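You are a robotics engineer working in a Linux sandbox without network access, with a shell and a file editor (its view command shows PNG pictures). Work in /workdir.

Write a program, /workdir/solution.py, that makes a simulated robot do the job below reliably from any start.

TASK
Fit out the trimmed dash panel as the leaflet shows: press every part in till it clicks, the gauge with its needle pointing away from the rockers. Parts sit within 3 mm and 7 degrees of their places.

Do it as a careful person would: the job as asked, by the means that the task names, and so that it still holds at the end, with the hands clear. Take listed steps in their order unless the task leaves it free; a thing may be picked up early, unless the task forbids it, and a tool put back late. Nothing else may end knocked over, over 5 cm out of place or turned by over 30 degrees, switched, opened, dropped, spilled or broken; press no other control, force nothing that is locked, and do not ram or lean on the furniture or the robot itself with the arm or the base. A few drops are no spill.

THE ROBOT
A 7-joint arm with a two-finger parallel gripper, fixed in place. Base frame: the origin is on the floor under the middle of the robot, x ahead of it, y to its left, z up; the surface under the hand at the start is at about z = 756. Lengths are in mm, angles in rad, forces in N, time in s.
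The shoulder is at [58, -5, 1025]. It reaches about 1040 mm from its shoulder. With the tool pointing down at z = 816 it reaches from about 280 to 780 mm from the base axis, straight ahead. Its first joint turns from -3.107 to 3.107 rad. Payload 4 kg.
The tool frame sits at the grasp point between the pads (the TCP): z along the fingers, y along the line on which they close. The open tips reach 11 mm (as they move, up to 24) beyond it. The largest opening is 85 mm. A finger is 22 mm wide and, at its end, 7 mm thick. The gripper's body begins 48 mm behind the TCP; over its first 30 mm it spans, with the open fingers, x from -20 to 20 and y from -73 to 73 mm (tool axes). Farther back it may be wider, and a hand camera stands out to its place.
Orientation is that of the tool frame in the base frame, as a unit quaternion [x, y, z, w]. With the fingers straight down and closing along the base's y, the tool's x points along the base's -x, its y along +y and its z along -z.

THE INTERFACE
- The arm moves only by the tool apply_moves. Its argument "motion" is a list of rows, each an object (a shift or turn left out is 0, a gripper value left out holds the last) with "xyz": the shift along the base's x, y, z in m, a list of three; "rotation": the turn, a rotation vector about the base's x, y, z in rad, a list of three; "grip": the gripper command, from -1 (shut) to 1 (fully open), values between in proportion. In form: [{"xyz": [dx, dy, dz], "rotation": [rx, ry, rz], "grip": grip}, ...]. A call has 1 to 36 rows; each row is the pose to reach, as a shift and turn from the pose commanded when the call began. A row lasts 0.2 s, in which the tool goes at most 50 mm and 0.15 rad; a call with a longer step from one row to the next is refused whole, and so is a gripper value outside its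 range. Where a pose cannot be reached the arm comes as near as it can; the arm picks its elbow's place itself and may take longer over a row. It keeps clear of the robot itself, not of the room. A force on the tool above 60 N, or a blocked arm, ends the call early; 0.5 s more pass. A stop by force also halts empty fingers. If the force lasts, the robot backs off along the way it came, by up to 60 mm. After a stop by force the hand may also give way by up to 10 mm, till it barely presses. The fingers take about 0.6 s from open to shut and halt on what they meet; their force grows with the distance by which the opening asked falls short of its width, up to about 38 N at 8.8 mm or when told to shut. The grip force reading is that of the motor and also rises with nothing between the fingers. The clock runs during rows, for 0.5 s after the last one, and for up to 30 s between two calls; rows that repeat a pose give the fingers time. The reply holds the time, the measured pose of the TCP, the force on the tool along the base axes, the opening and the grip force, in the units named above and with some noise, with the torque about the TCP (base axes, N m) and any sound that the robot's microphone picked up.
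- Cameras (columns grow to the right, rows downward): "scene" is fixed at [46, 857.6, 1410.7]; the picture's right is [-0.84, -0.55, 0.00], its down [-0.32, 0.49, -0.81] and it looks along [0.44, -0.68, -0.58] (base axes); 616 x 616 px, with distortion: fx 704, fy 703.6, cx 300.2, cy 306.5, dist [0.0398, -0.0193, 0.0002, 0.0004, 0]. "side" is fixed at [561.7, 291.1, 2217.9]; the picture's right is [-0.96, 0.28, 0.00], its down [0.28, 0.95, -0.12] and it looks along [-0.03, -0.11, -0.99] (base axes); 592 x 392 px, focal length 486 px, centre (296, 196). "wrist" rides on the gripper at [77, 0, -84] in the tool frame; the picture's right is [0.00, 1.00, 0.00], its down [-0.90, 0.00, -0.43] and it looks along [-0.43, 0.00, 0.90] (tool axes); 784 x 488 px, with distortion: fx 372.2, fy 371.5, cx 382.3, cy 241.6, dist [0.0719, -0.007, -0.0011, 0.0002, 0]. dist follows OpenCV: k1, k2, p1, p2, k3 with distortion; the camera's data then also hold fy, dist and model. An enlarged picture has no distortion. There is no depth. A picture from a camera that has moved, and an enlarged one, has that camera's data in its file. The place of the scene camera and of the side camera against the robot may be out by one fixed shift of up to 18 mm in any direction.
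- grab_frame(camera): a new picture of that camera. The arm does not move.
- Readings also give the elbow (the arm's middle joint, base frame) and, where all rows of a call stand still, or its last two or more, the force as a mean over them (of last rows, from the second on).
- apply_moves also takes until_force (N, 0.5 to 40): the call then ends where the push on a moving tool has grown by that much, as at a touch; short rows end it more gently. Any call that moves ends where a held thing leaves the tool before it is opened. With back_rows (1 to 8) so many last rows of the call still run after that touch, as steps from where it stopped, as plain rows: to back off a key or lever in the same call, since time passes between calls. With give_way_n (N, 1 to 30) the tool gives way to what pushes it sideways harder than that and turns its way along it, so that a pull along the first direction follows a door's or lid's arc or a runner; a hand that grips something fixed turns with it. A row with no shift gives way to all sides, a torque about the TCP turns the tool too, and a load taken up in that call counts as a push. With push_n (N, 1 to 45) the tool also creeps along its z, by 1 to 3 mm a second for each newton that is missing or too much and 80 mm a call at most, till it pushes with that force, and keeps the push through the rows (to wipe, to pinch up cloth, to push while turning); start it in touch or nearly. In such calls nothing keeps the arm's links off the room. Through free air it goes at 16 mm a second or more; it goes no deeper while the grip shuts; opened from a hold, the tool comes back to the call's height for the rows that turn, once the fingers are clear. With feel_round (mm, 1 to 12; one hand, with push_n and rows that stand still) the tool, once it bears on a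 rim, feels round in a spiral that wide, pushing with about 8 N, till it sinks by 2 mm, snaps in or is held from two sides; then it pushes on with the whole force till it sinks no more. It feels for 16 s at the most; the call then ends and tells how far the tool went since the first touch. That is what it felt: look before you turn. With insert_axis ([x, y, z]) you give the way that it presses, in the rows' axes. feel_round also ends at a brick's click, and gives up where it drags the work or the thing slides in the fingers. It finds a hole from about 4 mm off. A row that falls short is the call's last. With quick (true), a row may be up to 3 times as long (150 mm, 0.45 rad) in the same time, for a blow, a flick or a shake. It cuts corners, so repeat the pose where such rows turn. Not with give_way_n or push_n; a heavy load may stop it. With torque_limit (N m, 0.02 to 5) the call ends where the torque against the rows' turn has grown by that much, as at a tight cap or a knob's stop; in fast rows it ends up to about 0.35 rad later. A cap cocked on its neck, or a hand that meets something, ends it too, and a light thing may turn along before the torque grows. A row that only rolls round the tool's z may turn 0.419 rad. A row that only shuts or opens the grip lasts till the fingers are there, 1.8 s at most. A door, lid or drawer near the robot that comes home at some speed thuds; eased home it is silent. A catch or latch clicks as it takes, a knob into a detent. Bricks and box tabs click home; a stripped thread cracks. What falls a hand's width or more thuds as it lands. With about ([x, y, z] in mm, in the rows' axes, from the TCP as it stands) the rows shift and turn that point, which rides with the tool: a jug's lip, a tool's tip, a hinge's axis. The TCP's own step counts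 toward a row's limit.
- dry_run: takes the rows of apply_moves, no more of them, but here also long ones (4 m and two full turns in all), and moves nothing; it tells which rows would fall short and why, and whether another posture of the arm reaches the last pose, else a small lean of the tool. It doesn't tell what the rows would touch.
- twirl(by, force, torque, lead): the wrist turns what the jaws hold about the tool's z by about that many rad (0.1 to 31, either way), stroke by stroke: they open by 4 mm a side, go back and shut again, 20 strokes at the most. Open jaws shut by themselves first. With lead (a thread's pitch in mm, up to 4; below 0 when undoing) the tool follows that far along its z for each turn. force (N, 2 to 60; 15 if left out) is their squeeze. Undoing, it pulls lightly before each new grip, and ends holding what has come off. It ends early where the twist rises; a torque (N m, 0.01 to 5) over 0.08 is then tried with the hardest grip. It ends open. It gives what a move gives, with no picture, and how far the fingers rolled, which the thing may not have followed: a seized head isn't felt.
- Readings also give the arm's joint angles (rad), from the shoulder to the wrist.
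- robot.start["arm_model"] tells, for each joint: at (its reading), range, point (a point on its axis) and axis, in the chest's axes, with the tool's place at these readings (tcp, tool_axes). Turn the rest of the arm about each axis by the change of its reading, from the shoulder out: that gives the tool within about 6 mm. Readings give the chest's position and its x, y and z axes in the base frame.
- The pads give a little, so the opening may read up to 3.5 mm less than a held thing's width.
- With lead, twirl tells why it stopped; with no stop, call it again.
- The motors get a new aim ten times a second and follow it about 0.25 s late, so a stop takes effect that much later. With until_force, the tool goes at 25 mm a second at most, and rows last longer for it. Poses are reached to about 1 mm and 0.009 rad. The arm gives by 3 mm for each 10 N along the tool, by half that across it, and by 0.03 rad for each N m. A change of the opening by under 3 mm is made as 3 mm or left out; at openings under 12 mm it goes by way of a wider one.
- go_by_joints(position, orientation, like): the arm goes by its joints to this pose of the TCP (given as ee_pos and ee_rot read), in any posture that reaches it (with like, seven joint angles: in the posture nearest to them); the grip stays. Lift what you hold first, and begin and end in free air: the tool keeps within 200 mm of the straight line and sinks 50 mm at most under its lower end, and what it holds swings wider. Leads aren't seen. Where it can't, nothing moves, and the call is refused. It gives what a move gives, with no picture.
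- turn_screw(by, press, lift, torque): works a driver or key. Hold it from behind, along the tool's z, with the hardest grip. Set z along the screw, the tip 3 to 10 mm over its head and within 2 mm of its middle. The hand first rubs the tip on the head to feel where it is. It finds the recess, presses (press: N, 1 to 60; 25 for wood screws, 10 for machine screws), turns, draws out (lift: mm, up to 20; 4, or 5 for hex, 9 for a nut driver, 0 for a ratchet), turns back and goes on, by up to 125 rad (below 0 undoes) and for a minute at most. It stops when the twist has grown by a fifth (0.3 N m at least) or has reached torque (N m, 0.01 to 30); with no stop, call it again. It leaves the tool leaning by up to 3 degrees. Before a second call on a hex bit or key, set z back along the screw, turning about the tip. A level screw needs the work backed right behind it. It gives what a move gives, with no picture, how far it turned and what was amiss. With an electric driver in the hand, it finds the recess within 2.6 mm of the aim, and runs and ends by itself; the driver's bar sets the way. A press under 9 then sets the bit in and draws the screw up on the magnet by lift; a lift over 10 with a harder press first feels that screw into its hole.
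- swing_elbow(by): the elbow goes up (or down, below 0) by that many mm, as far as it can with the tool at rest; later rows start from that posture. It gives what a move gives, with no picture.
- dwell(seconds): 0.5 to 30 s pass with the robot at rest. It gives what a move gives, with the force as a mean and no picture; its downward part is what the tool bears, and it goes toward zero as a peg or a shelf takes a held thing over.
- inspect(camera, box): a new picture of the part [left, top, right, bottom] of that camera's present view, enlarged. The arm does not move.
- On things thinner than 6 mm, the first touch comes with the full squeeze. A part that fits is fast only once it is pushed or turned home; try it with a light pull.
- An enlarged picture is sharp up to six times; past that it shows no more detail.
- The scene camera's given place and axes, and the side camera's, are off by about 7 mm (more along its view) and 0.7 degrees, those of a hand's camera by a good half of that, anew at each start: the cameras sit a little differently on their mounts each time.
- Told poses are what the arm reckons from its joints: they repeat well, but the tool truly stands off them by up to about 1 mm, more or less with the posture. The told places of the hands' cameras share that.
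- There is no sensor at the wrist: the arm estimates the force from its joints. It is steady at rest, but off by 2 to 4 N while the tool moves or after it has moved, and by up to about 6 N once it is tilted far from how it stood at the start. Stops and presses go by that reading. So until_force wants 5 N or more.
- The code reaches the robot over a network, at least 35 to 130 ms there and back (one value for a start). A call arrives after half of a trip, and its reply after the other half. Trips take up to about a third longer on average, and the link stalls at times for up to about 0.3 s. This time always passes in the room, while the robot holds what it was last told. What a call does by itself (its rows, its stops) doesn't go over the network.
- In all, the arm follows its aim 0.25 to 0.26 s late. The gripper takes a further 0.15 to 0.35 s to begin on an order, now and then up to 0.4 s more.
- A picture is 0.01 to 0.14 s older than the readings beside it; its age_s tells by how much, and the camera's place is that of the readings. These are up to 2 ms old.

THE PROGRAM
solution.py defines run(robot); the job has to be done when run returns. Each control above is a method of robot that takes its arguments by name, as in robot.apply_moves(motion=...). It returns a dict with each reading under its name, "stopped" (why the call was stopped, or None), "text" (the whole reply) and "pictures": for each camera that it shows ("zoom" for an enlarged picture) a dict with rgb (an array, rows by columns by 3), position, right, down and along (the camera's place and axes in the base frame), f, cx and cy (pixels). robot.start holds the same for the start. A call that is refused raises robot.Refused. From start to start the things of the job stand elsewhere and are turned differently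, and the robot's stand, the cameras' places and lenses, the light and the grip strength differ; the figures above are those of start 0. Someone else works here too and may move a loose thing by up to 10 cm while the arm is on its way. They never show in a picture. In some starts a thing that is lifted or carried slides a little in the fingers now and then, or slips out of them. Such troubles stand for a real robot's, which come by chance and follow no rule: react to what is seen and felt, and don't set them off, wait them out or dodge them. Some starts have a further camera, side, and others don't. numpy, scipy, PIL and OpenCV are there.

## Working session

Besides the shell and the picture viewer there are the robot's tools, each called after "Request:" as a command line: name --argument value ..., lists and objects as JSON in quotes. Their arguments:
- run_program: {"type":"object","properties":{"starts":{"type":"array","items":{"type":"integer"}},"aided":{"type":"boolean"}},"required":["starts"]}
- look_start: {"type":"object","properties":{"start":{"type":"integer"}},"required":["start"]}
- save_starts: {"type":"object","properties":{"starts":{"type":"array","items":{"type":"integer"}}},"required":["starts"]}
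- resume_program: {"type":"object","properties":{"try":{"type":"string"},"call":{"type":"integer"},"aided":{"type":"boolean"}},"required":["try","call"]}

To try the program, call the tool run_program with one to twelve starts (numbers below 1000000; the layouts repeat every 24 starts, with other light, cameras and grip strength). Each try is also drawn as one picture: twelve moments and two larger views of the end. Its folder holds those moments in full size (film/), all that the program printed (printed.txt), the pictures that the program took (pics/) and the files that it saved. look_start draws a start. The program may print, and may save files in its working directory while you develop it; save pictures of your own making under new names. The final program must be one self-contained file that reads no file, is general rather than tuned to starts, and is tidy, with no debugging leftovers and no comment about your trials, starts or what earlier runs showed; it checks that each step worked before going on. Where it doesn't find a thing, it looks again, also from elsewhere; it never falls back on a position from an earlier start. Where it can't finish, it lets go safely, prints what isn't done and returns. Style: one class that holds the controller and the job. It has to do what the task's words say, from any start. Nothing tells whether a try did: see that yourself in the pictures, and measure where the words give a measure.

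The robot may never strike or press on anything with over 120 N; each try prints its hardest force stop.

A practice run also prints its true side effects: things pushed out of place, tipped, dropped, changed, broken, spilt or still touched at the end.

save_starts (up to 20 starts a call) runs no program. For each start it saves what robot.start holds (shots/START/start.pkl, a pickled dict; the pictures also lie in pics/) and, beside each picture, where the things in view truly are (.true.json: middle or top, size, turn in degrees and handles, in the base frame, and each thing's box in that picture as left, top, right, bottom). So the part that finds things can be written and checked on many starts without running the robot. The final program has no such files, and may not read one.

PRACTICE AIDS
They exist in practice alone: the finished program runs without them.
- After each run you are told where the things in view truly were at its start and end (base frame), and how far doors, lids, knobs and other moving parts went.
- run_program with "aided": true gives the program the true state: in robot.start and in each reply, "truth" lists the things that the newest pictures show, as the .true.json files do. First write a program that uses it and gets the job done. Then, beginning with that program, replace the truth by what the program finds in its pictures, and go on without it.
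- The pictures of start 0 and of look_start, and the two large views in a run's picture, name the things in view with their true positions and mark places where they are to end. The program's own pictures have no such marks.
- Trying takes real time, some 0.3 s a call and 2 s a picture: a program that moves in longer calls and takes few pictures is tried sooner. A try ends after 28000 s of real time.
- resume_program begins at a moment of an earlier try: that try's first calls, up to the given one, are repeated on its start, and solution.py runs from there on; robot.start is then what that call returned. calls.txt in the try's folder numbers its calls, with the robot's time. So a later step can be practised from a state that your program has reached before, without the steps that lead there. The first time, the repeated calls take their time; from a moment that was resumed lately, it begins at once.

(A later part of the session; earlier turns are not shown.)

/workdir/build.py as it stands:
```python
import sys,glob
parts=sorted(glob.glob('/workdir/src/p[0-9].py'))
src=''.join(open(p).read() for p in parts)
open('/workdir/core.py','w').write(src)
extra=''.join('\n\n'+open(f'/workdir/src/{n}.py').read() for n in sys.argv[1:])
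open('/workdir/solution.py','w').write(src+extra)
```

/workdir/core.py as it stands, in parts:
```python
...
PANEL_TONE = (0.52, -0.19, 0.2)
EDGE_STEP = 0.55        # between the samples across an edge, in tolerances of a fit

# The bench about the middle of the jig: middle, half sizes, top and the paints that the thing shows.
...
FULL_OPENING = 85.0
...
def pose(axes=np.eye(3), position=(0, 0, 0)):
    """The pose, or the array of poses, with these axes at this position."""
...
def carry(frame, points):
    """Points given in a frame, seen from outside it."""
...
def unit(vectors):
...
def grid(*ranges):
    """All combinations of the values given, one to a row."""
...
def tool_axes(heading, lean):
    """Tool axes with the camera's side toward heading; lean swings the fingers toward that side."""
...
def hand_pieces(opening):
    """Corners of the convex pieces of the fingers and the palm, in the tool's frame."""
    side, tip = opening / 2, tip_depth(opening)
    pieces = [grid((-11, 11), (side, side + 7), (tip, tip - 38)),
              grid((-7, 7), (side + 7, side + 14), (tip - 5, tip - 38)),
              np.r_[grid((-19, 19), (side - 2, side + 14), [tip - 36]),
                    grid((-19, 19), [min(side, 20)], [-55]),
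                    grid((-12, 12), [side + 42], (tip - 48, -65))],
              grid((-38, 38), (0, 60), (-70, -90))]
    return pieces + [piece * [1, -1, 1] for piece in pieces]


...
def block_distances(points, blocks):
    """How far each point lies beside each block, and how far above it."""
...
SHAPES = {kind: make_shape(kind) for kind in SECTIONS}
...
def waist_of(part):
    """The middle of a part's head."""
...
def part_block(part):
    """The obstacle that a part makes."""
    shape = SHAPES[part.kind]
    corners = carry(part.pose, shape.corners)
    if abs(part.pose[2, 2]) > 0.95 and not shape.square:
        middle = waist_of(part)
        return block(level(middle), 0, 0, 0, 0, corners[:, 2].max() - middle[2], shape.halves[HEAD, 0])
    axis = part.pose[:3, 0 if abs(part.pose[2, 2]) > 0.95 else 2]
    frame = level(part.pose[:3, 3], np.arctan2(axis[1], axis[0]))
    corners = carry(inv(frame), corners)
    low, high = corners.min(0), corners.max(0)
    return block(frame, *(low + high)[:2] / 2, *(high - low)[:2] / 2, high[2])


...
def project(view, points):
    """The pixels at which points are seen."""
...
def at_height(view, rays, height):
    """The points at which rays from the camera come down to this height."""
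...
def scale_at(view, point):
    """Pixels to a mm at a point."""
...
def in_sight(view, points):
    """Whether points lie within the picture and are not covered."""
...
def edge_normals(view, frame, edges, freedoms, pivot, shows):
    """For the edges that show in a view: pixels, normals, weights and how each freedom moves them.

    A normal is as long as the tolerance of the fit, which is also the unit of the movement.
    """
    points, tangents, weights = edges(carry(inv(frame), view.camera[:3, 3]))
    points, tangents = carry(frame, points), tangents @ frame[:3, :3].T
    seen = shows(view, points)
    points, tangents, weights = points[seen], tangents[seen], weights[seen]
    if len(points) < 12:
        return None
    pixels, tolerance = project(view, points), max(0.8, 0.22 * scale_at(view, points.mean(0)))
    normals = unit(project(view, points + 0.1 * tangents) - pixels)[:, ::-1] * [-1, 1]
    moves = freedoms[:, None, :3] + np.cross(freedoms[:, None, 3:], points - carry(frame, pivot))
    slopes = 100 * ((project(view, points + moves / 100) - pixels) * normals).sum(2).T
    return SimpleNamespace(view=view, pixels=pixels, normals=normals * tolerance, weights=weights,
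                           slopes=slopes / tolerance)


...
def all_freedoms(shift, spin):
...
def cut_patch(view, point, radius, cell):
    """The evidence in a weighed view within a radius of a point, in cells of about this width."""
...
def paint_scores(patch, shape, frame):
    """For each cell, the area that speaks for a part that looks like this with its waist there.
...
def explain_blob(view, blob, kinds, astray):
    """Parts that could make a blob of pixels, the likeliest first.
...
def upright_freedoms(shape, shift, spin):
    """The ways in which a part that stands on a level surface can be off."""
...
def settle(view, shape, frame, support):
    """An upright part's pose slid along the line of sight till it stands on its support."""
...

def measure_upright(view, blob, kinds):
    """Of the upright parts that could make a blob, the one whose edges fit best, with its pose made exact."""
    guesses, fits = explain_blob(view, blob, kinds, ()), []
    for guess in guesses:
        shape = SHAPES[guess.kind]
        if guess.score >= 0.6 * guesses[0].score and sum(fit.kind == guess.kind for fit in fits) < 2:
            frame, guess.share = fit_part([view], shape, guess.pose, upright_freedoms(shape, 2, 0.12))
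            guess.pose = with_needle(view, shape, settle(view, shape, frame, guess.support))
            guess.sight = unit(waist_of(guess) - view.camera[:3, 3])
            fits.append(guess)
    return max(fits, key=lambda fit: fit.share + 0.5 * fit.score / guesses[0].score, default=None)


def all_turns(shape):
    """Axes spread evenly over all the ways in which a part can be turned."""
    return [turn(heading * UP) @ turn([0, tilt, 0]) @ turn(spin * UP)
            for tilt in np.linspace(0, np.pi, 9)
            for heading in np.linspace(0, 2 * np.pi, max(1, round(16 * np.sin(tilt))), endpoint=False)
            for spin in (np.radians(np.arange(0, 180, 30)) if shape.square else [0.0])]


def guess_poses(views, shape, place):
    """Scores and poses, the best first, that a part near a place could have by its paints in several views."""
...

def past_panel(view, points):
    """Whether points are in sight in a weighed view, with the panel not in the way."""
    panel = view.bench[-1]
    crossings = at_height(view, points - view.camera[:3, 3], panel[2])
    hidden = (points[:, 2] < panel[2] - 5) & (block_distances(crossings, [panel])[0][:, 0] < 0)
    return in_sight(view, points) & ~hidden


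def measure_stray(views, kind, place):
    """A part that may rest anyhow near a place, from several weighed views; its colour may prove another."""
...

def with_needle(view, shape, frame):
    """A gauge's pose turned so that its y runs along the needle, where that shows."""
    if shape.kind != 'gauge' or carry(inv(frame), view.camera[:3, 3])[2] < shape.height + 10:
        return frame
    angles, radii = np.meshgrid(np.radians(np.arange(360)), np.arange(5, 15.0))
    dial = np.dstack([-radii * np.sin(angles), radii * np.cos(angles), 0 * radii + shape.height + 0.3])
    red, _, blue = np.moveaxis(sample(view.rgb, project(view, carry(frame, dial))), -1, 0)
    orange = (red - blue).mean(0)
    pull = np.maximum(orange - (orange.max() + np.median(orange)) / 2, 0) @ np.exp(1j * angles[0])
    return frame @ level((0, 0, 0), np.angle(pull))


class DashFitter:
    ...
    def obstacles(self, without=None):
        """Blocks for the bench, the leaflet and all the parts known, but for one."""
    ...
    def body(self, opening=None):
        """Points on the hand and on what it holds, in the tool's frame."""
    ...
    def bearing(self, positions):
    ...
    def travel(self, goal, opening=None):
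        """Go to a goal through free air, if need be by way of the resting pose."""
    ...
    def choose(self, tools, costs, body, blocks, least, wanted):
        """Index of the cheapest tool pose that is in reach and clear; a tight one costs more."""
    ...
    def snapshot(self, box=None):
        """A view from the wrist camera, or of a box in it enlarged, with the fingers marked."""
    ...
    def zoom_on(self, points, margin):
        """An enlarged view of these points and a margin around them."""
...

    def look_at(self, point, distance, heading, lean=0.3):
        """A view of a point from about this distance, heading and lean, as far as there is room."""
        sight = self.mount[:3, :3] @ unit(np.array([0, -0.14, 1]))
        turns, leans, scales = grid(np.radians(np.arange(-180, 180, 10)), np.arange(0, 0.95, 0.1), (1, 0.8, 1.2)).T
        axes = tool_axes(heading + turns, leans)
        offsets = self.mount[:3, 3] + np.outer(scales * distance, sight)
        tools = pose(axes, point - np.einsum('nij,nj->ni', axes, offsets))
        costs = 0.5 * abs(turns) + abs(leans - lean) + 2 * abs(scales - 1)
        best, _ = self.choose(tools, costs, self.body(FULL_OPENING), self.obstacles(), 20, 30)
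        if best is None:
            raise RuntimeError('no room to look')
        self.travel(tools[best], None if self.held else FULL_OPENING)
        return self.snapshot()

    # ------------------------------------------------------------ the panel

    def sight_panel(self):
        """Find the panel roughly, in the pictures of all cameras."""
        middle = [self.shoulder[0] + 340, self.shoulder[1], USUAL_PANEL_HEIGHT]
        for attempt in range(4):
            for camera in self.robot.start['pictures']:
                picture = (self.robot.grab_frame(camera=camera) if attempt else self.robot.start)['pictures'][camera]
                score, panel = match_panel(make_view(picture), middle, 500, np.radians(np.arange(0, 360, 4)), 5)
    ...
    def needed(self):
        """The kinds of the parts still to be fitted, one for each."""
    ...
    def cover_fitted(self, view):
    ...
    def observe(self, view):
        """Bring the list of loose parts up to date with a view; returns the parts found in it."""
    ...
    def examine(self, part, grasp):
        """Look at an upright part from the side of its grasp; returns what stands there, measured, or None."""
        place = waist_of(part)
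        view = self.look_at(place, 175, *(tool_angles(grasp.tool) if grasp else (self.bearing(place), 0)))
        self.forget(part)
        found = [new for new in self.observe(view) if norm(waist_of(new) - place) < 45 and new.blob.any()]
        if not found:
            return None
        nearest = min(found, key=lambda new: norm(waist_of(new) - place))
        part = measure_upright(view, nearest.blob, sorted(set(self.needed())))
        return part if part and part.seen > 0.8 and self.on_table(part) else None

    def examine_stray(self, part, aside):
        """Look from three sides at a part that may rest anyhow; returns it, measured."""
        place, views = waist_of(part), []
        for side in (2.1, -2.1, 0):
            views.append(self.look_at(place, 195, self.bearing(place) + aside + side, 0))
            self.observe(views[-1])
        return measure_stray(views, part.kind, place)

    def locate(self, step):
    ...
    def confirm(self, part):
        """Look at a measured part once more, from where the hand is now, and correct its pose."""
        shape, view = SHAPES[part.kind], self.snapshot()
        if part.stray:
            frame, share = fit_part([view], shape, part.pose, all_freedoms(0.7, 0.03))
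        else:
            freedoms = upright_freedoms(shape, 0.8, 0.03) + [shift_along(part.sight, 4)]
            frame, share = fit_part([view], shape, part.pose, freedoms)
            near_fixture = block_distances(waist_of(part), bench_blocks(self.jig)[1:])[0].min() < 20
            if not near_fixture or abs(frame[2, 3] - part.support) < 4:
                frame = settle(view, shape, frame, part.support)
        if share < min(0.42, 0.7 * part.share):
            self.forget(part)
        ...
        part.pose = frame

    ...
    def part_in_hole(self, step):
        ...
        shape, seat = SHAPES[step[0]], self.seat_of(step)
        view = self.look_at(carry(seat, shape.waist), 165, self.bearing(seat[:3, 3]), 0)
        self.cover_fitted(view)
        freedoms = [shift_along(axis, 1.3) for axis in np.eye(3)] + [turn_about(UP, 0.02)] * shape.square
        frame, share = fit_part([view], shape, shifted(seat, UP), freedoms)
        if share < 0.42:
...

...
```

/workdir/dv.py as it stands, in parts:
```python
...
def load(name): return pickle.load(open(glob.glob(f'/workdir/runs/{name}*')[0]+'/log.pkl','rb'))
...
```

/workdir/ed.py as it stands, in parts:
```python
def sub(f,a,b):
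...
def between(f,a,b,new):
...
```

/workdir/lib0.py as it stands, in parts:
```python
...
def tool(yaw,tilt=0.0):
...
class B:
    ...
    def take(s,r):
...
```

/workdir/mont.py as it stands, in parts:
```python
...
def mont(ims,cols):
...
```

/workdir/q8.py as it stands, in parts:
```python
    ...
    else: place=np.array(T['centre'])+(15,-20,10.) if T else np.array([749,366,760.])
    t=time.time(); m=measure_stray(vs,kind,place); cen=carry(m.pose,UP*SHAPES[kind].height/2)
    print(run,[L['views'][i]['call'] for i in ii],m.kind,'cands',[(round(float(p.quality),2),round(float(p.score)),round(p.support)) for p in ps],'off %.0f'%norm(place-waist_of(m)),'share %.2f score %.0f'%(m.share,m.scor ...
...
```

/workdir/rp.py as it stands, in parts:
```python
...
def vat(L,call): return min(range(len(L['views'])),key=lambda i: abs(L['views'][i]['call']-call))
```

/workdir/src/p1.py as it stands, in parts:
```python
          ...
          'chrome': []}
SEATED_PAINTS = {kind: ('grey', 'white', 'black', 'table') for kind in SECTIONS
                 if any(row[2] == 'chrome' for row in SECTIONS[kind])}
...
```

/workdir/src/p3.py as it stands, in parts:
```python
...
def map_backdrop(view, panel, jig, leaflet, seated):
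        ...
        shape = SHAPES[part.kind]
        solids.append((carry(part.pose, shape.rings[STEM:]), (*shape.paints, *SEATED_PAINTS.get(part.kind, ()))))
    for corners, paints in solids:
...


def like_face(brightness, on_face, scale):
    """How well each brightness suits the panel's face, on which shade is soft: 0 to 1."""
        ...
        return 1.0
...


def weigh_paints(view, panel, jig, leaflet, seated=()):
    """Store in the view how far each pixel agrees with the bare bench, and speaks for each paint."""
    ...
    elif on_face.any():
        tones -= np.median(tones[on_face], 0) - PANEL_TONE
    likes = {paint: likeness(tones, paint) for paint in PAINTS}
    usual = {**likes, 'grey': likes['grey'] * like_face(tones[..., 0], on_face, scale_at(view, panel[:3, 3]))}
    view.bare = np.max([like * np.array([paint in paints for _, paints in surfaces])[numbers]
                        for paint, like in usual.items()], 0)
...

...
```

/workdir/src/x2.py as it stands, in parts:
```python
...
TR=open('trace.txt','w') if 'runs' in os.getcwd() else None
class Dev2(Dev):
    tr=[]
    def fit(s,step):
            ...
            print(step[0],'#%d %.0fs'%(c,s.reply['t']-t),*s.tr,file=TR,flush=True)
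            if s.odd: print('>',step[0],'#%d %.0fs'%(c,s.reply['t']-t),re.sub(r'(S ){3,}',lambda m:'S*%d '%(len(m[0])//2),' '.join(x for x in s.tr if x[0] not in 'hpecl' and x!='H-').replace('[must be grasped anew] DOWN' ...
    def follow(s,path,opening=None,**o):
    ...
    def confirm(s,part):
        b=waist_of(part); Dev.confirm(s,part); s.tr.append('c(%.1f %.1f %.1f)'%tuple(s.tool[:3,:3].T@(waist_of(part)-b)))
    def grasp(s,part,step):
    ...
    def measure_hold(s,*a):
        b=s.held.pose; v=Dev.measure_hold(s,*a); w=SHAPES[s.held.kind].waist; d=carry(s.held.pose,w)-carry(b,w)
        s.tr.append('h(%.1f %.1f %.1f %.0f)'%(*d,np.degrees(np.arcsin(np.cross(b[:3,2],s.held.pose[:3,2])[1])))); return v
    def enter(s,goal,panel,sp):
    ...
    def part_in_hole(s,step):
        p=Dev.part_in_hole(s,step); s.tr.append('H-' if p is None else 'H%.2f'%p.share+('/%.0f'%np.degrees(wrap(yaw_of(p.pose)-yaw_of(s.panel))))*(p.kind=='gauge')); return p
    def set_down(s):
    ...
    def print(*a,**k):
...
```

View /workdir/tmp/a.png

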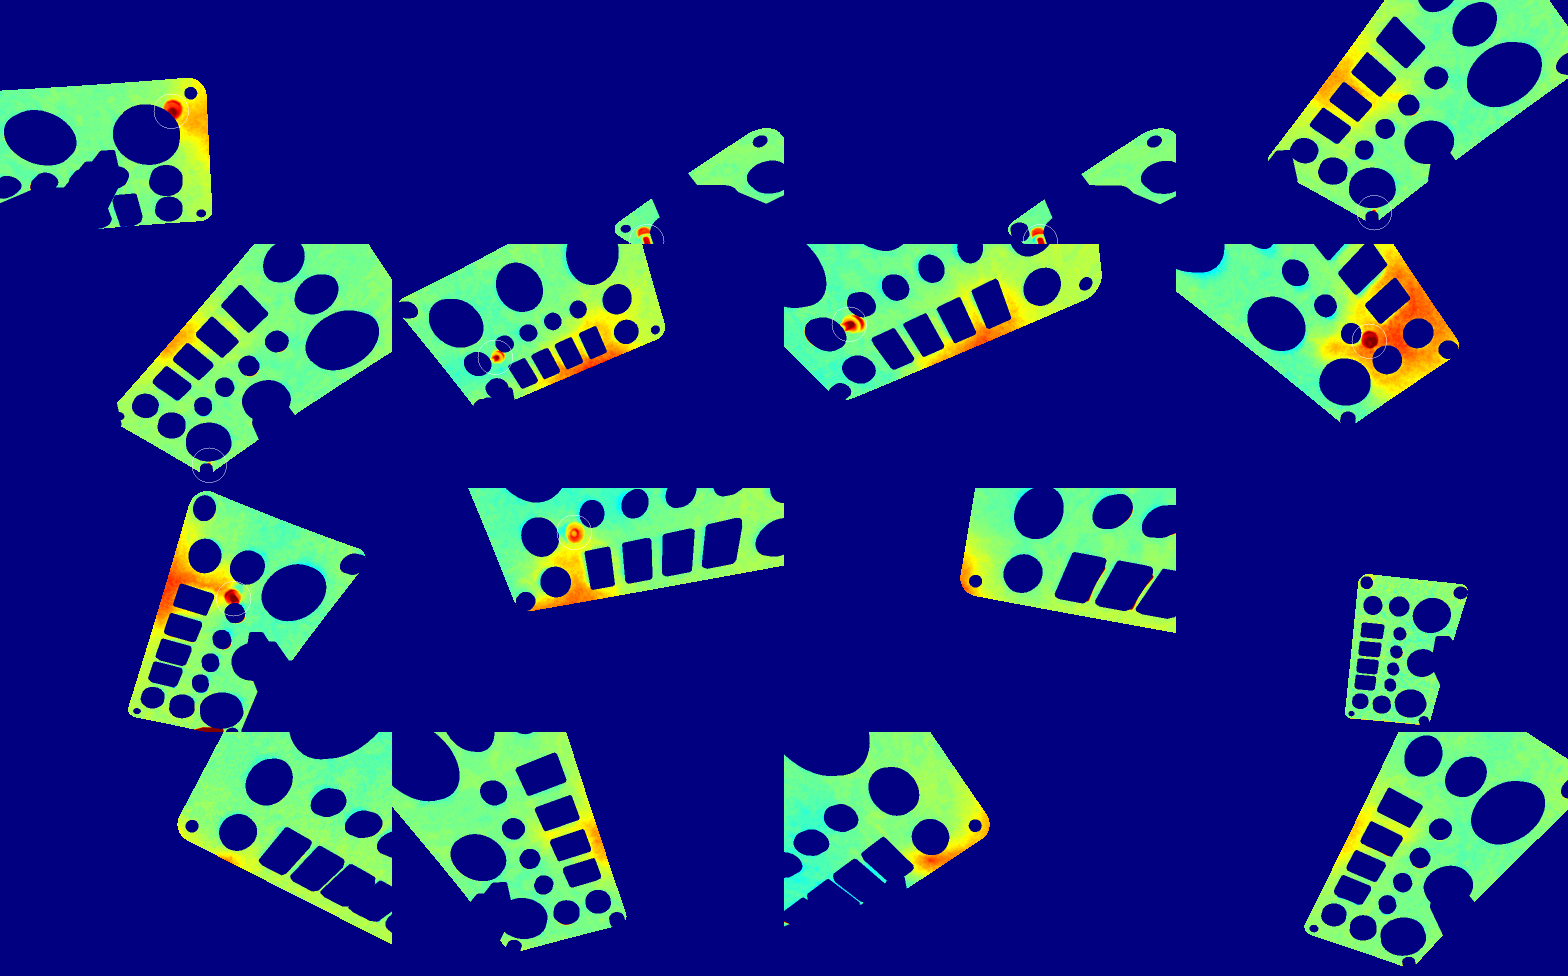

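```bash
cd /workdir && cp -r src bak/src_019 && cat ed.py && python - <<'E'
from ed import *
between('src/p3.py','def like_face(','def weigh_paints(','''def marks_on_face(tones, on_face, scale):
    """How far each pixel is darker than the soft shade on the panel's face, and creamier than the face: 0 to 1."""
    if on_face.sum() < 5000:
        return 0.0, 0.0
    brightness = tones[..., 0]
    levels = np.clip(100 * np.where(on_face, brightness, np.median(brightness[on_face])) + 100, 0, 255)
    around = cv2.medianBlur(levels.astype(np.uint8), 2 * min(int(30 * scale), 100) + 1) / np.float32(100) - 1
    cream = brightness + 4 * (tones[..., 1] - tones[..., 2])
    return (on_face * np.clip((around - brightness - 0.3) / 0.12, 0, 1),
            on_face * np.clip((cream - np.percentile(cream[on_face], 80) - 0.1) / 0.08, 0, 1))


''')
sub('src/p3.py',"""    usual = {**likes, 'grey': likes['grey'] * like_face(tones[..., 0], on_face, scale_at(view, panel[:3, 3]))}
""","""    darker, creamier = marks_on_face(tones, on_face, scale_at(view, panel[:3, 3]))
    likes['white'] = np.where(on_face, creamier * likes['white'], likes['white']).astype(np.float32)
    usual = {**likes, 'grey': (likes['grey'] * (1 - darker) * (1 - creamier)).astype(np.float32)}
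""")
sub('src/p3.py',"(*shape.paints, *SEATED_PAINTS.get(part.kind, ()))","(*shape.paints, 'grey', *MIRRORED * ('chrome' in shape.paints))")
between('src/p1.py','SEATED_PAINTS =','PANEL_TONE',"MIRRORED = ('white', 'black', 'table')     # what chrome may show\n")
E
python build.py dev x2 && python r5.py | tail -60 | cut -c1-170
```

```text
def sub(f,a,b):
    f='/workdir/src/'+f+'.py' if '.' not in f else f
    s=open(f).read(); assert s.count(a)==1,(f,s.count(a),a); open(f,'w').write(s.replace(a,b))
def between(f,a,b,new):
    f='/workdir/src/'+f+'.py' if '.' not in f else f
    s=open(f).read(); assert s.count(a)==1,(f,s.count(a),a); i=s.index(a); j=s.index(b,i+len(a)) if b else len(s); open(f,'w').write(s[:i]+new+s[j:])
019_start15 597 T good [0.47, 0.13] bad []
019_start15 624 T good [0.51, 0.23] bad []
019_start15 657 T good [0.54] bad []
019_start15 725 T good [0.53, 0.13, 0.26] bad []
019_start15 740 T good [0.38] bad []
019_start15 764 T good [0.57, 0.27, 0.17] bad []
019_start15 805 T good [] bad []
019_start15 841 T good [0.74, 0.41, 0.27] bad []
019_start15 873 T good [] bad []
019_start15 899 T good [0.63, 0.35] bad []
019_start17 626 T good [0.67] bad []
019_start17 631 T good [0.51] bad []
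019_start17 633 T good [0.72] bad [(0.16, 146.0, -53.0)]
019_start17 635 T good [0.72, 0.19] bad []
019_start17 638 T good [0.83, 0.38, 0.38] bad []
019_start17 640 T good [0.6, 0.21] bad []
019_start17 642 T good [0.61, 0.3] bad []
019_start17 645 T good [0.7] bad []
019_start17 647 T good [0.79, 0.18] bad []
hits 17 of 19 phantoms 1 in 44 views; over .25: 0
```

View /workdir/tmp/a.png

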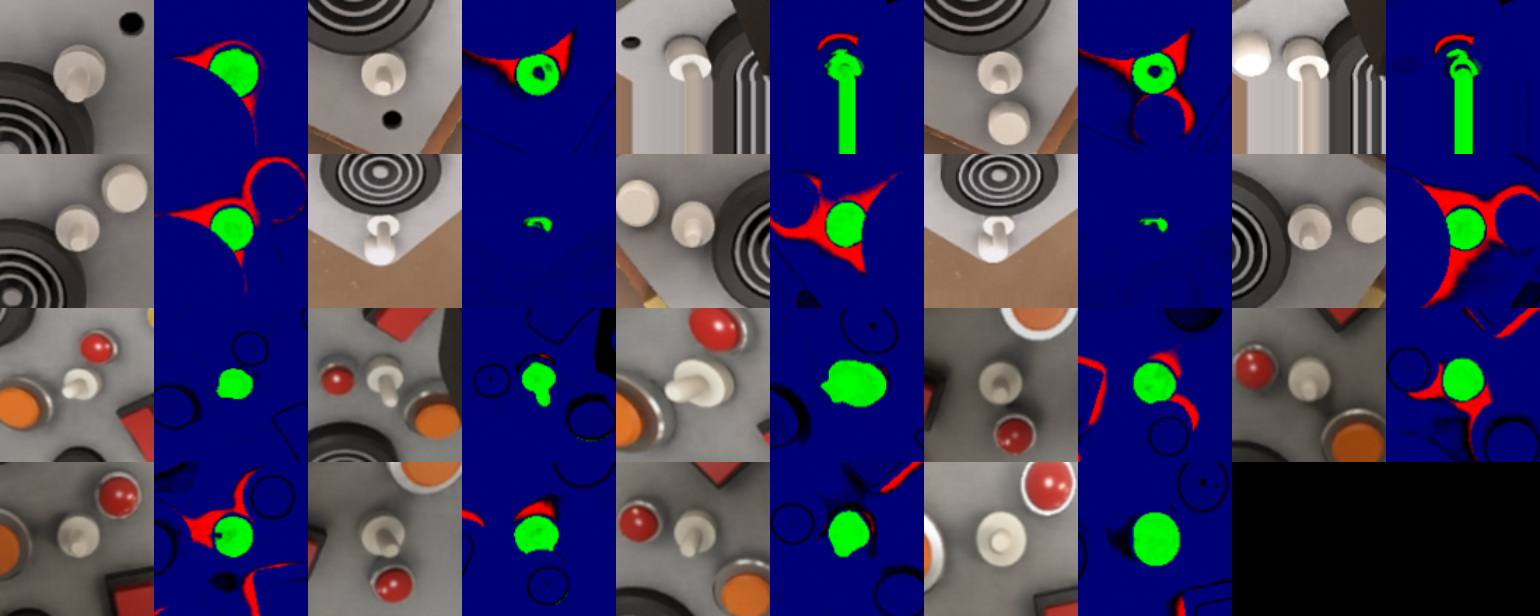

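```bash
cd /workdir && python - <<'E'
from ed import *
sub('p2',"    pixels, tolerance = project(view, points), max(0.8, 0.22 * scale_at(view, points.mean(0)))\n",
"    pixels, tolerance = project(view, points), EDGE_TOLERANCE * view.focal[0]\n")
sub('p1',"EDGE_STEP = 0.55        # between the samples across an edge, in tolerances of a fit\n",
"EDGE_TOLERANCE = 0.0021     # of a fit, as an angle seen from the camera\nEDGE_STEP = 0.55            # between the samples across an edge, in tolerances\n")
between('p3','def measure_upright(','def all_turns(','''def measure_upright(view, close, blob, kinds):
    """Of the upright parts that could make a blob, the one whose edges fit a close view best, measured."""
    guesses, fits = explain_blob(view, blob, kinds, ()), []
    for guess in guesses:
        shape = SHAPES[guess.kind]
        if guess.score >= 0.6 * guesses[0].score and sum(fit.kind == guess.kind for fit in fits) < 2:
            frame, guess.share = fit_part([close], shape, guess.pose, upright_freedoms(shape, 2, 0.12))
            guess.pose = with_needle(close, shape, settle(close, shape, frame, guess.support))
            guess.sight = unit(waist_of(guess) - close.camera[:3, 3])
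            fits.append(guess)
    return max(fits, key=lambda fit: fit.share + 0.5 * fit.score / guesses[0].score, default=None)


''')
between('p3','def past_panel(','def with_needle(','''def measure_stray(views, closes, kind, place, seated):
    """A part that may rest anyhow near a place, from weighed views and close ones; it may prove another colour."""
    shape, panel = SHAPES[kind], views[0].bench[-1]

    def past_panel(view, points):
        crossings = at_height(view, points - view.camera[:3, 3], panel[2])
        hidden = (points[:, 2] < panel[2] - 5) & (block_distances(crossings, [panel])[0][:, 0] < 0)
        return in_sight(view, points) & ~hidden

    def fit(frame, doubt):
        frame, share = fit_part(closes, shape, frame, all_freedoms(doubt, 0.07 * doubt), past_panel)
        return frame, share * all(norm(carry(frame, shape.waist) - waist_of(part)) > 8 for part in seated)

    guesses = guess_poses(views, shape, place)
    found = carry(guesses[0][1], shape.waist)
    if norm(found - place) > 20:
        guesses = guess_poses(views, shape, found)
    fits, tilts, best = [], [], max(guesses[0][0], 1)
    for score, frame in guesses:
        tilts.append(round(frame[2, 2], 1))
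        if not fits or score > 0.5 * best and tilts.count(tilts[-1]) <= 4:
            frame, share = fit(frame, 2)
            fits.append((share + 0.3 * score / best, frame))
    frame, share = fit(max(fits, key=lambda entry: entry[0])[1], 1)
    patches = [cut_patch(view, carry(frame, shape.waist), 45, 1.2) for view in views]
    scores = {other: np.mean([np.take(paint_scores(patch, SHAPES[other], frame)[0], patch.pixels.size // 4)
                              for patch in patches])
              for other in SHAPES if other.split()[-1] == kind.split()[-1]}
    kind = max(scores, key=lambda other: scores[other] + 5 * (other == kind))
    return SimpleNamespace(kind=kind, pose=with_needle(closes[-1], shape, frame), share=share, stray=True,
                           support=carry(frame, shape.corners)[:, 2].min(), score=scores[kind], seen=1, quality=1)


''')
between('p5','    def look_at(','    # ------------------------------------------------------------ the panel','''    def aim_camera(self, point, distance, heading, lean):
        """Turn the camera on a point from about this distance, heading and lean, as far as there is room."""
        sight = self.mount[:3, :3] @ unit(np.array([0, -0.14, 1]))
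        turns, leans, scales = grid(np.radians(np.arange(-180, 180, 10)), np.arange(0, 0.95, 0.1), (1, 0.8, 1.2)).T
        axes = tool_axes(heading + turns, leans)
        offsets = self.mount[:3, 3] + np.outer(scales * distance, sight)
        tools = pose(axes, point - np.einsum('nij,nj->ni', axes, offsets))
        costs = 0.5 * abs(turns) + abs(leans - lean) + 2 * abs(scales - 1)
        best, _ = self.choose(tools, costs, self.body(FULL_OPENING), self.obstacles(), 20, 30)
        if best is None:
            raise RuntimeError('no room to look')
        self.travel(tools[best], None if self.held else FULL_OPENING)

    def look_at(self, point, distance, heading, lean=0.3):
        self.aim_camera(point, distance, heading, lean)
        return self.snapshot()

''')
sub('p6',"""        part = measure_upright(view, nearest.blob, sorted(set(self.needed())))
""","""        close = self.zoom_on(waist_of(nearest)[None], 45)
        part = measure_upright(view, close, nearest.blob, sorted(set(self.needed())))
""")
sub('p6',"""        place, views = waist_of(part), []
        for side in (2.1, -2.1, 0):
            views.append(self.look_at(place, 195, self.bearing(place) + aside + side, 0))
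            self.observe(views[-1])
        return measure_stray(views, part.kind, place)
""","""        place, views, closes = waist_of(part), [], []
        for side in (2.1, -2.1, 0):
            views.append(self.look_at(place, 195, self.bearing(place) + aside + side, 0))
            closes.append(self.zoom_on(place[None], 60))
            self.observe(views[-1])
        return measure_stray(views, closes, part.kind, place, self.seated)
""")
sub('p6',"""        shape, view = SHAPES[part.kind], self.snapshot()
""","""        shape = SHAPES[part.kind]
        view = self.zoom_on(carry(part.pose, shape.corners), 15)
""")
sub('p6',"""        view = self.look_at(carry(seat, shape.waist), 165, self.bearing(seat[:3, 3]), 0)
        self.cover_fitted(view)
""","""        self.aim_camera(carry(seat, shape.waist), 165, self.bearing(seat[:3, 3]), 0)
        view = self.zoom_on(carry(seat, shape.corners), 15)
        self.cover_fitted(view)
""")
# dev: record all shares
sub('x2',"class Dev2(Dev):","""_fp=fit_part; SH=[]
def fit_part(*a,**k):
    r=_fp(*a,**k); SH.append(r[1]); return r
class Dev2(Dev):""")
sub('x2',"s.tr.append('c(%.1f %.1f %.1f)'%tuple(s.tool[:3,:3].T@(waist_of(part)-b)))","s.tr.append('c%.2f(%.1f %.1f %.1f)'%(SH[-1],*(s.tool[:3,:3].T@(waist_of(part)-b))))")
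sub('x2',"s.tr.append('h(%.1f %.1f %.1f %.0f)'%(*d,","s.tr.append('h%.2f(%.1f %.1f %.1f %.0f)'%(max(SH[-2:]),*d,")
sub('x2',"'H-' if p is None else","'H-%.2f'%SH[-1] if p is None else")
sub('x2',"and x!='H-'","and x[:2]!='H-'")
E
sed -i 's/measure_stray(vs,kind,place)/measure_stray(vs,vs,kind,place,f.seated)/' q8.py
python build.py dev x2 && python q8.py
```

```text
016_start9 [90, 92, 94] vent cands [(0.55, 1203, 790), (0.3, 506, 790)] off 2 share 0.88 score 1207 err [0.58 0.06 0.51] tilt 18 18 15.2s
018_start14 [59, 61, 63] vent cands [(0.85, 1963, 740), (0.58, 1014, 740)] off 6 share 0.78 score 1988 err [-0.19  0.    0.16] tilt 26 26 16.7s
018_start15 [108, 112, 114] gauge cands [] off 25 share 0.64 score 250 err [-0.46 -0.41 -0.3 ] tilt 1 0 6.0s
017_start12 [226, 232, 234] green rocker cands [(0.68, 813, 790)] off 1 share 0.73 score 846 err [581.36 243.74 799.59] tilt 82 None 14.5s
018_start18 [93, 105, 107, 123] gauge cands [(0.29, 375, 739), (0.35, 455, 789), (0.43, 865, 789)] off 6 share 0.43 score 286 err [ 0.91  5.7  -2.31] tilt 16 0 4.4s
016_start10 [218, 220, 223] green lens cands [(0.72, 148, 791)] off 1 share 0.60 score 162 err [-0.08  0.53  1.73] tilt 2 0 3.4s
017_start13 [288, 290, 292] horn cands [(0.6, 311, 789)] off 3 share 0.63 score 311 err [ 1.12 -0.82 -2.58] tilt 65 66 2.7s
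018_start14 [402, 430, 424] red rocker cands [(0.31, 251, 740)] off 7 share 0.76 score 306 err [-0.25  0.02 -0.26] tilt 146 147 11.2s
013_start2 [311, 323, 355] grommet cands [(0.57, 307, 740)] off 11 share 0.73 score 328 err [-0.36  0.15  0.7 ] tilt 71 71 4.9s
018_start12 [174, 176, 178] green lens cands [(0.53, 85, 740), (0.18, 31, 740)] off 7 share 0.57 score 140 err [252.06  -6.08 -16.39] tilt 78 77 3.7s
```

```bash
cd /workdir && python r3.py 018_start18:93,105,107
```

```text
018_start18 93 [('gauge', [247.0, 203.0, -24.0], 375, 0.29, 0.5), ('blue rocker', [287.0, 87.0, -29.0], 1156, 0.68, 1.0), ('gauge', [132.0, 29.0, 26.0], 455, 0.35, 1.0), ('gauge', [153.0, 22.0, 26.0], 865, 0.43, 0.8), ('yellow rocker', [384.0, -39.0, -29.0], 1019, 0.7, 0.8), ('grommet', [-208.0, -68.0, -37.0], 668, 0.84, 1.0), ('green rocker', [270.0, -33.0, -29.0], 710, 0.7, 0.7), ('red lens', [281.0, 26.0, -33.0], 227, 0.71, 1.0), ('green lens', [216.0, 56.0, -33.0], 149, 0.54, 1.0), ('clip', [-153.0, -146.0, -33.0], 113, 0.37, 0.9)]
018_start18 105 [('gauge', [152.0, 17.0, 26.0], 321, 0.2, 1.0), ('port', [243.0, 197.0, -28.0], 394, 0.52, 1.0), ('blue rocker', [286.0, 86.0, -29.0], 702, 0.63, 1.0), ('green rocker', [269.0, -33.0, -29.0], 563, 0.54, 1.0), ('gauge', [-89.0, -31.0, 5.0], 426, 0.87, 0.3), ('horn', [255.0, 262.0, -30.0], 436, 0.55, 1.0), ('gauge', [-79.0, 71.0, 5.0], 355, 0.66, 0.3), ('red lens', [280.0, 26.0, -33.0], 184, 0.86, 1.0), ('yellow lens', [222.0, -65.0, -33.0], 149, 0.73, 1.0), ('green lens', [215.0, 54.0, -33.0], 151, 0.78, 1.0), ('blue lens', [188.0, -29.0, -33.0], 136, 0.73, 1.0), ('gauge', [-95.0, -5.0, 5.0], 173, 0.72, 0.1), ('gauge', [-90.0, -56.0, 5.0], 130, 0.21, 0.3)]
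018_start18 107 [('blue rocker', [285.0, 86.0, -29.0], 571, 0.61, 0.8), ('green rocker', [269.0, -34.0, -29.0], 517, 0.55, 1.0), ('grommet', [-48.0, -158.0, -37.0], 479, 0.88, 0.6), ('green lens', [215.0, 53.0, -33.0], 171, 0.67, 1.0), ('red lens', [280.0, 25.0, -33.0], 167, 0.81, 1.0), ('blue lens', [187.0, -30.0, -33.0], 143, 0.62, 1.0), ('yellow lens', [221.0, -65.0, -33.0], 111, 0.56, 1.0)]
```

View /workdir/tmp/a.png

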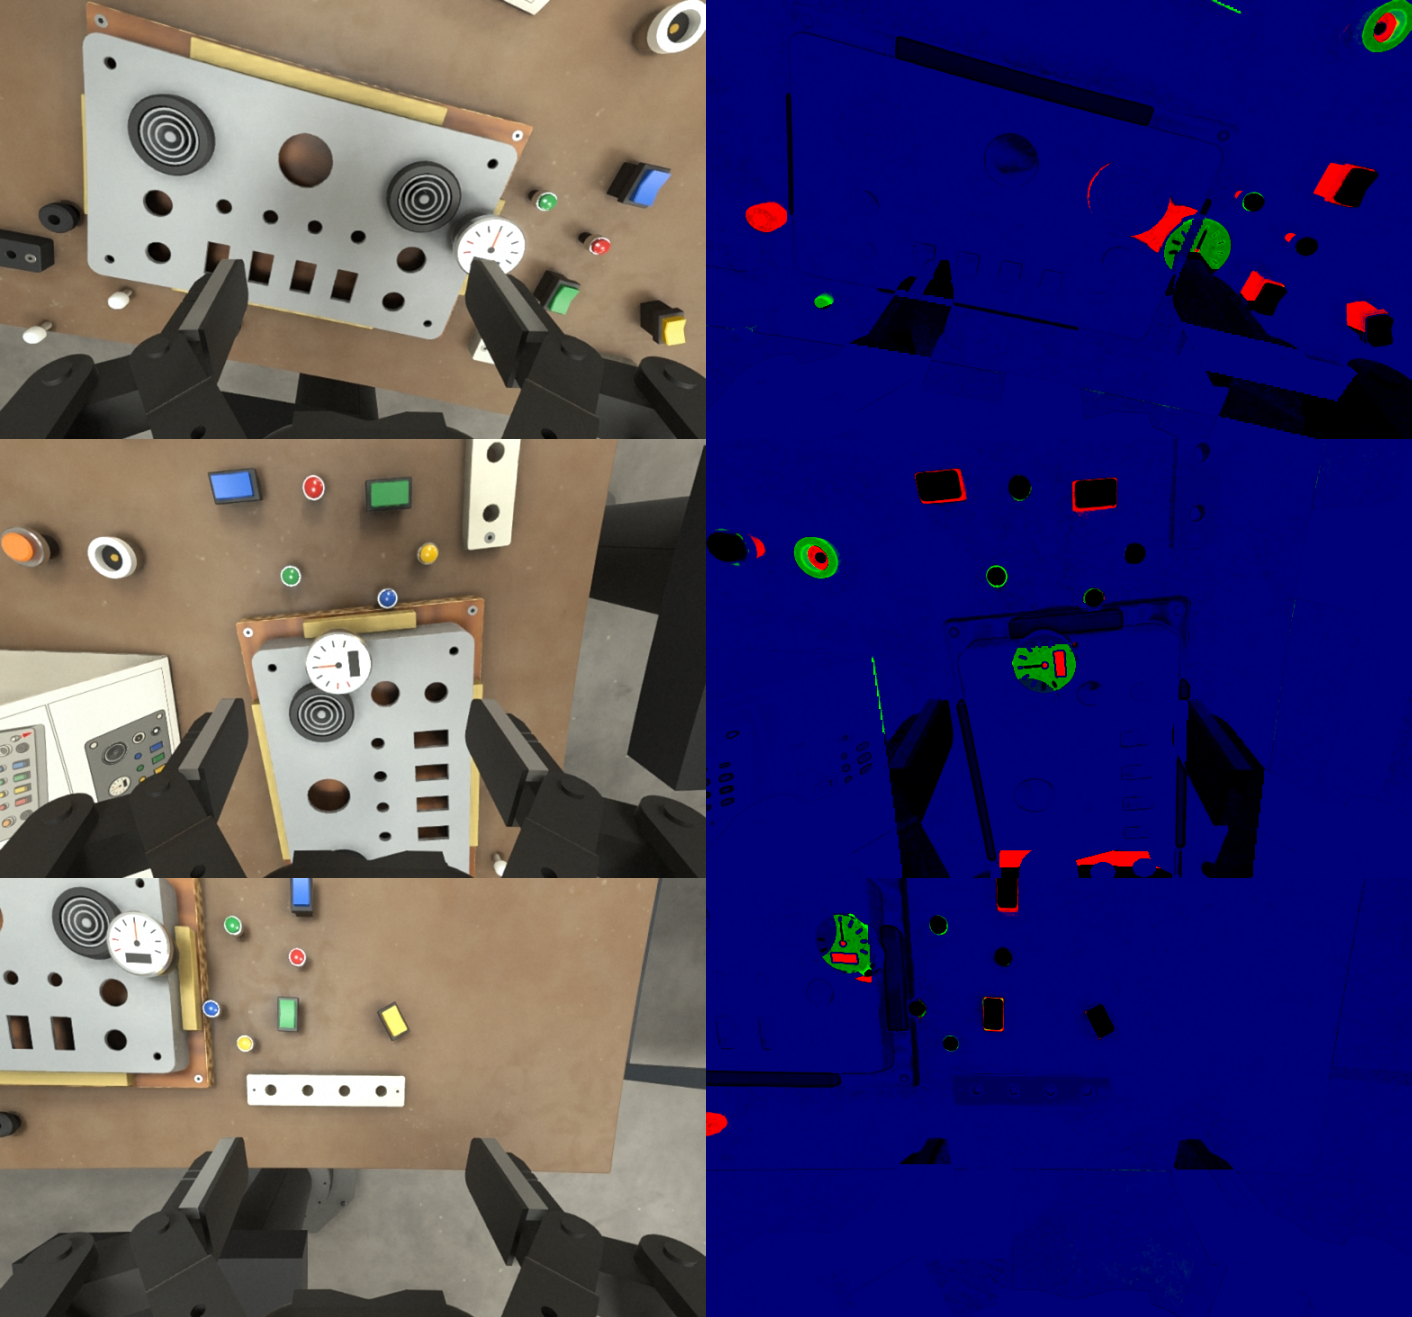

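```bash
cd /workdir && cat > r7.py <<'E'
from rp import *
ims=[]
for run,c in (('018_start18',105),('019_start15',803),('019_start20',149),('019_start19',669)):
    L=load(run); v=V(L['views'][vat(L,c)]); im=(255*(bgr(v)/255.)**.6).astype(np.uint8)
    cs,_=cv2.findContours(v.cover,cv2.RETR_LIST,cv2.CHAIN_APPROX_NONE); cv2.drawContours(im,cs,-1,(0,255,0),1); ims.append(im[250:])
cv2.imwrite('tmp/a.png',mont(ims,2))
E
python r7.py
```

```text
(no output)
```

View /workdir/tmp/a.png

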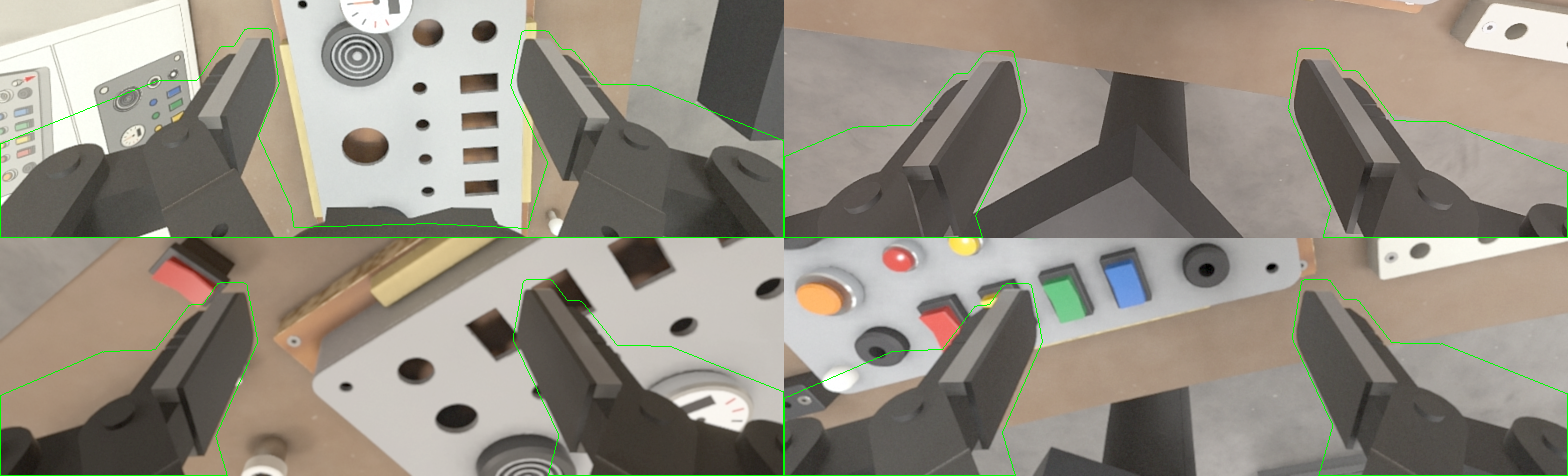

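```bash
cd /workdir && python - <<'E'
from ed import *
sub('p1',"grid((-38, 38), (0, 60), (-70, -90))]","grid((-38, 38), (0, 60), (-66, -90))]")
sub('p3',"""    likes['white'] = np.where(on_face, creamier * likes['white'], likes['white']).astype(np.float32)
""","""    white = np.maximum(likes['white'], view.rgb.min(2) > 248)
    likes['white'] = np.where(on_face, creamier * white, white).astype(np.float32)
""")
E
python build.py dev x2 && python q8.py 2,4 && python r5.py | tail -1; grep -h "" /dev/null; for s in 0 18 19 20 21 22 23; do python -c "
import json;d=json.load(open('shots/$s/pics/000_wrist.json'));print($s,d.get('f'))" 2>/dev/null; done; ls shots/20/pics
```

```text
018_start15 [108, 112, 114] gauge cands [] off 25 share 0.64 score 250 err [-0.46 -0.41 -0.3 ] tilt 1 0 5.0s
018_start18 [93, 105, 107, 123] gauge cands [(0.51, 652, 739), (0.64, 828, 789)] off 3 share 0.48 score 606 err [-0.51  0.17 -0.35] tilt 2 0 4.7s
hits 17 of 19 phantoms 1 in 44 views; over .25: 0
0 372.2
18 372.2
19 372.2
20 372.2
21 372.2
22 372.2
23 372.2
000_scene.json
000_scene.png
000_scene.true.json
000_side.json
000_side.png
000_side.true.json
000_wrist.json
000_wrist.png
000_wrist.true.json
```

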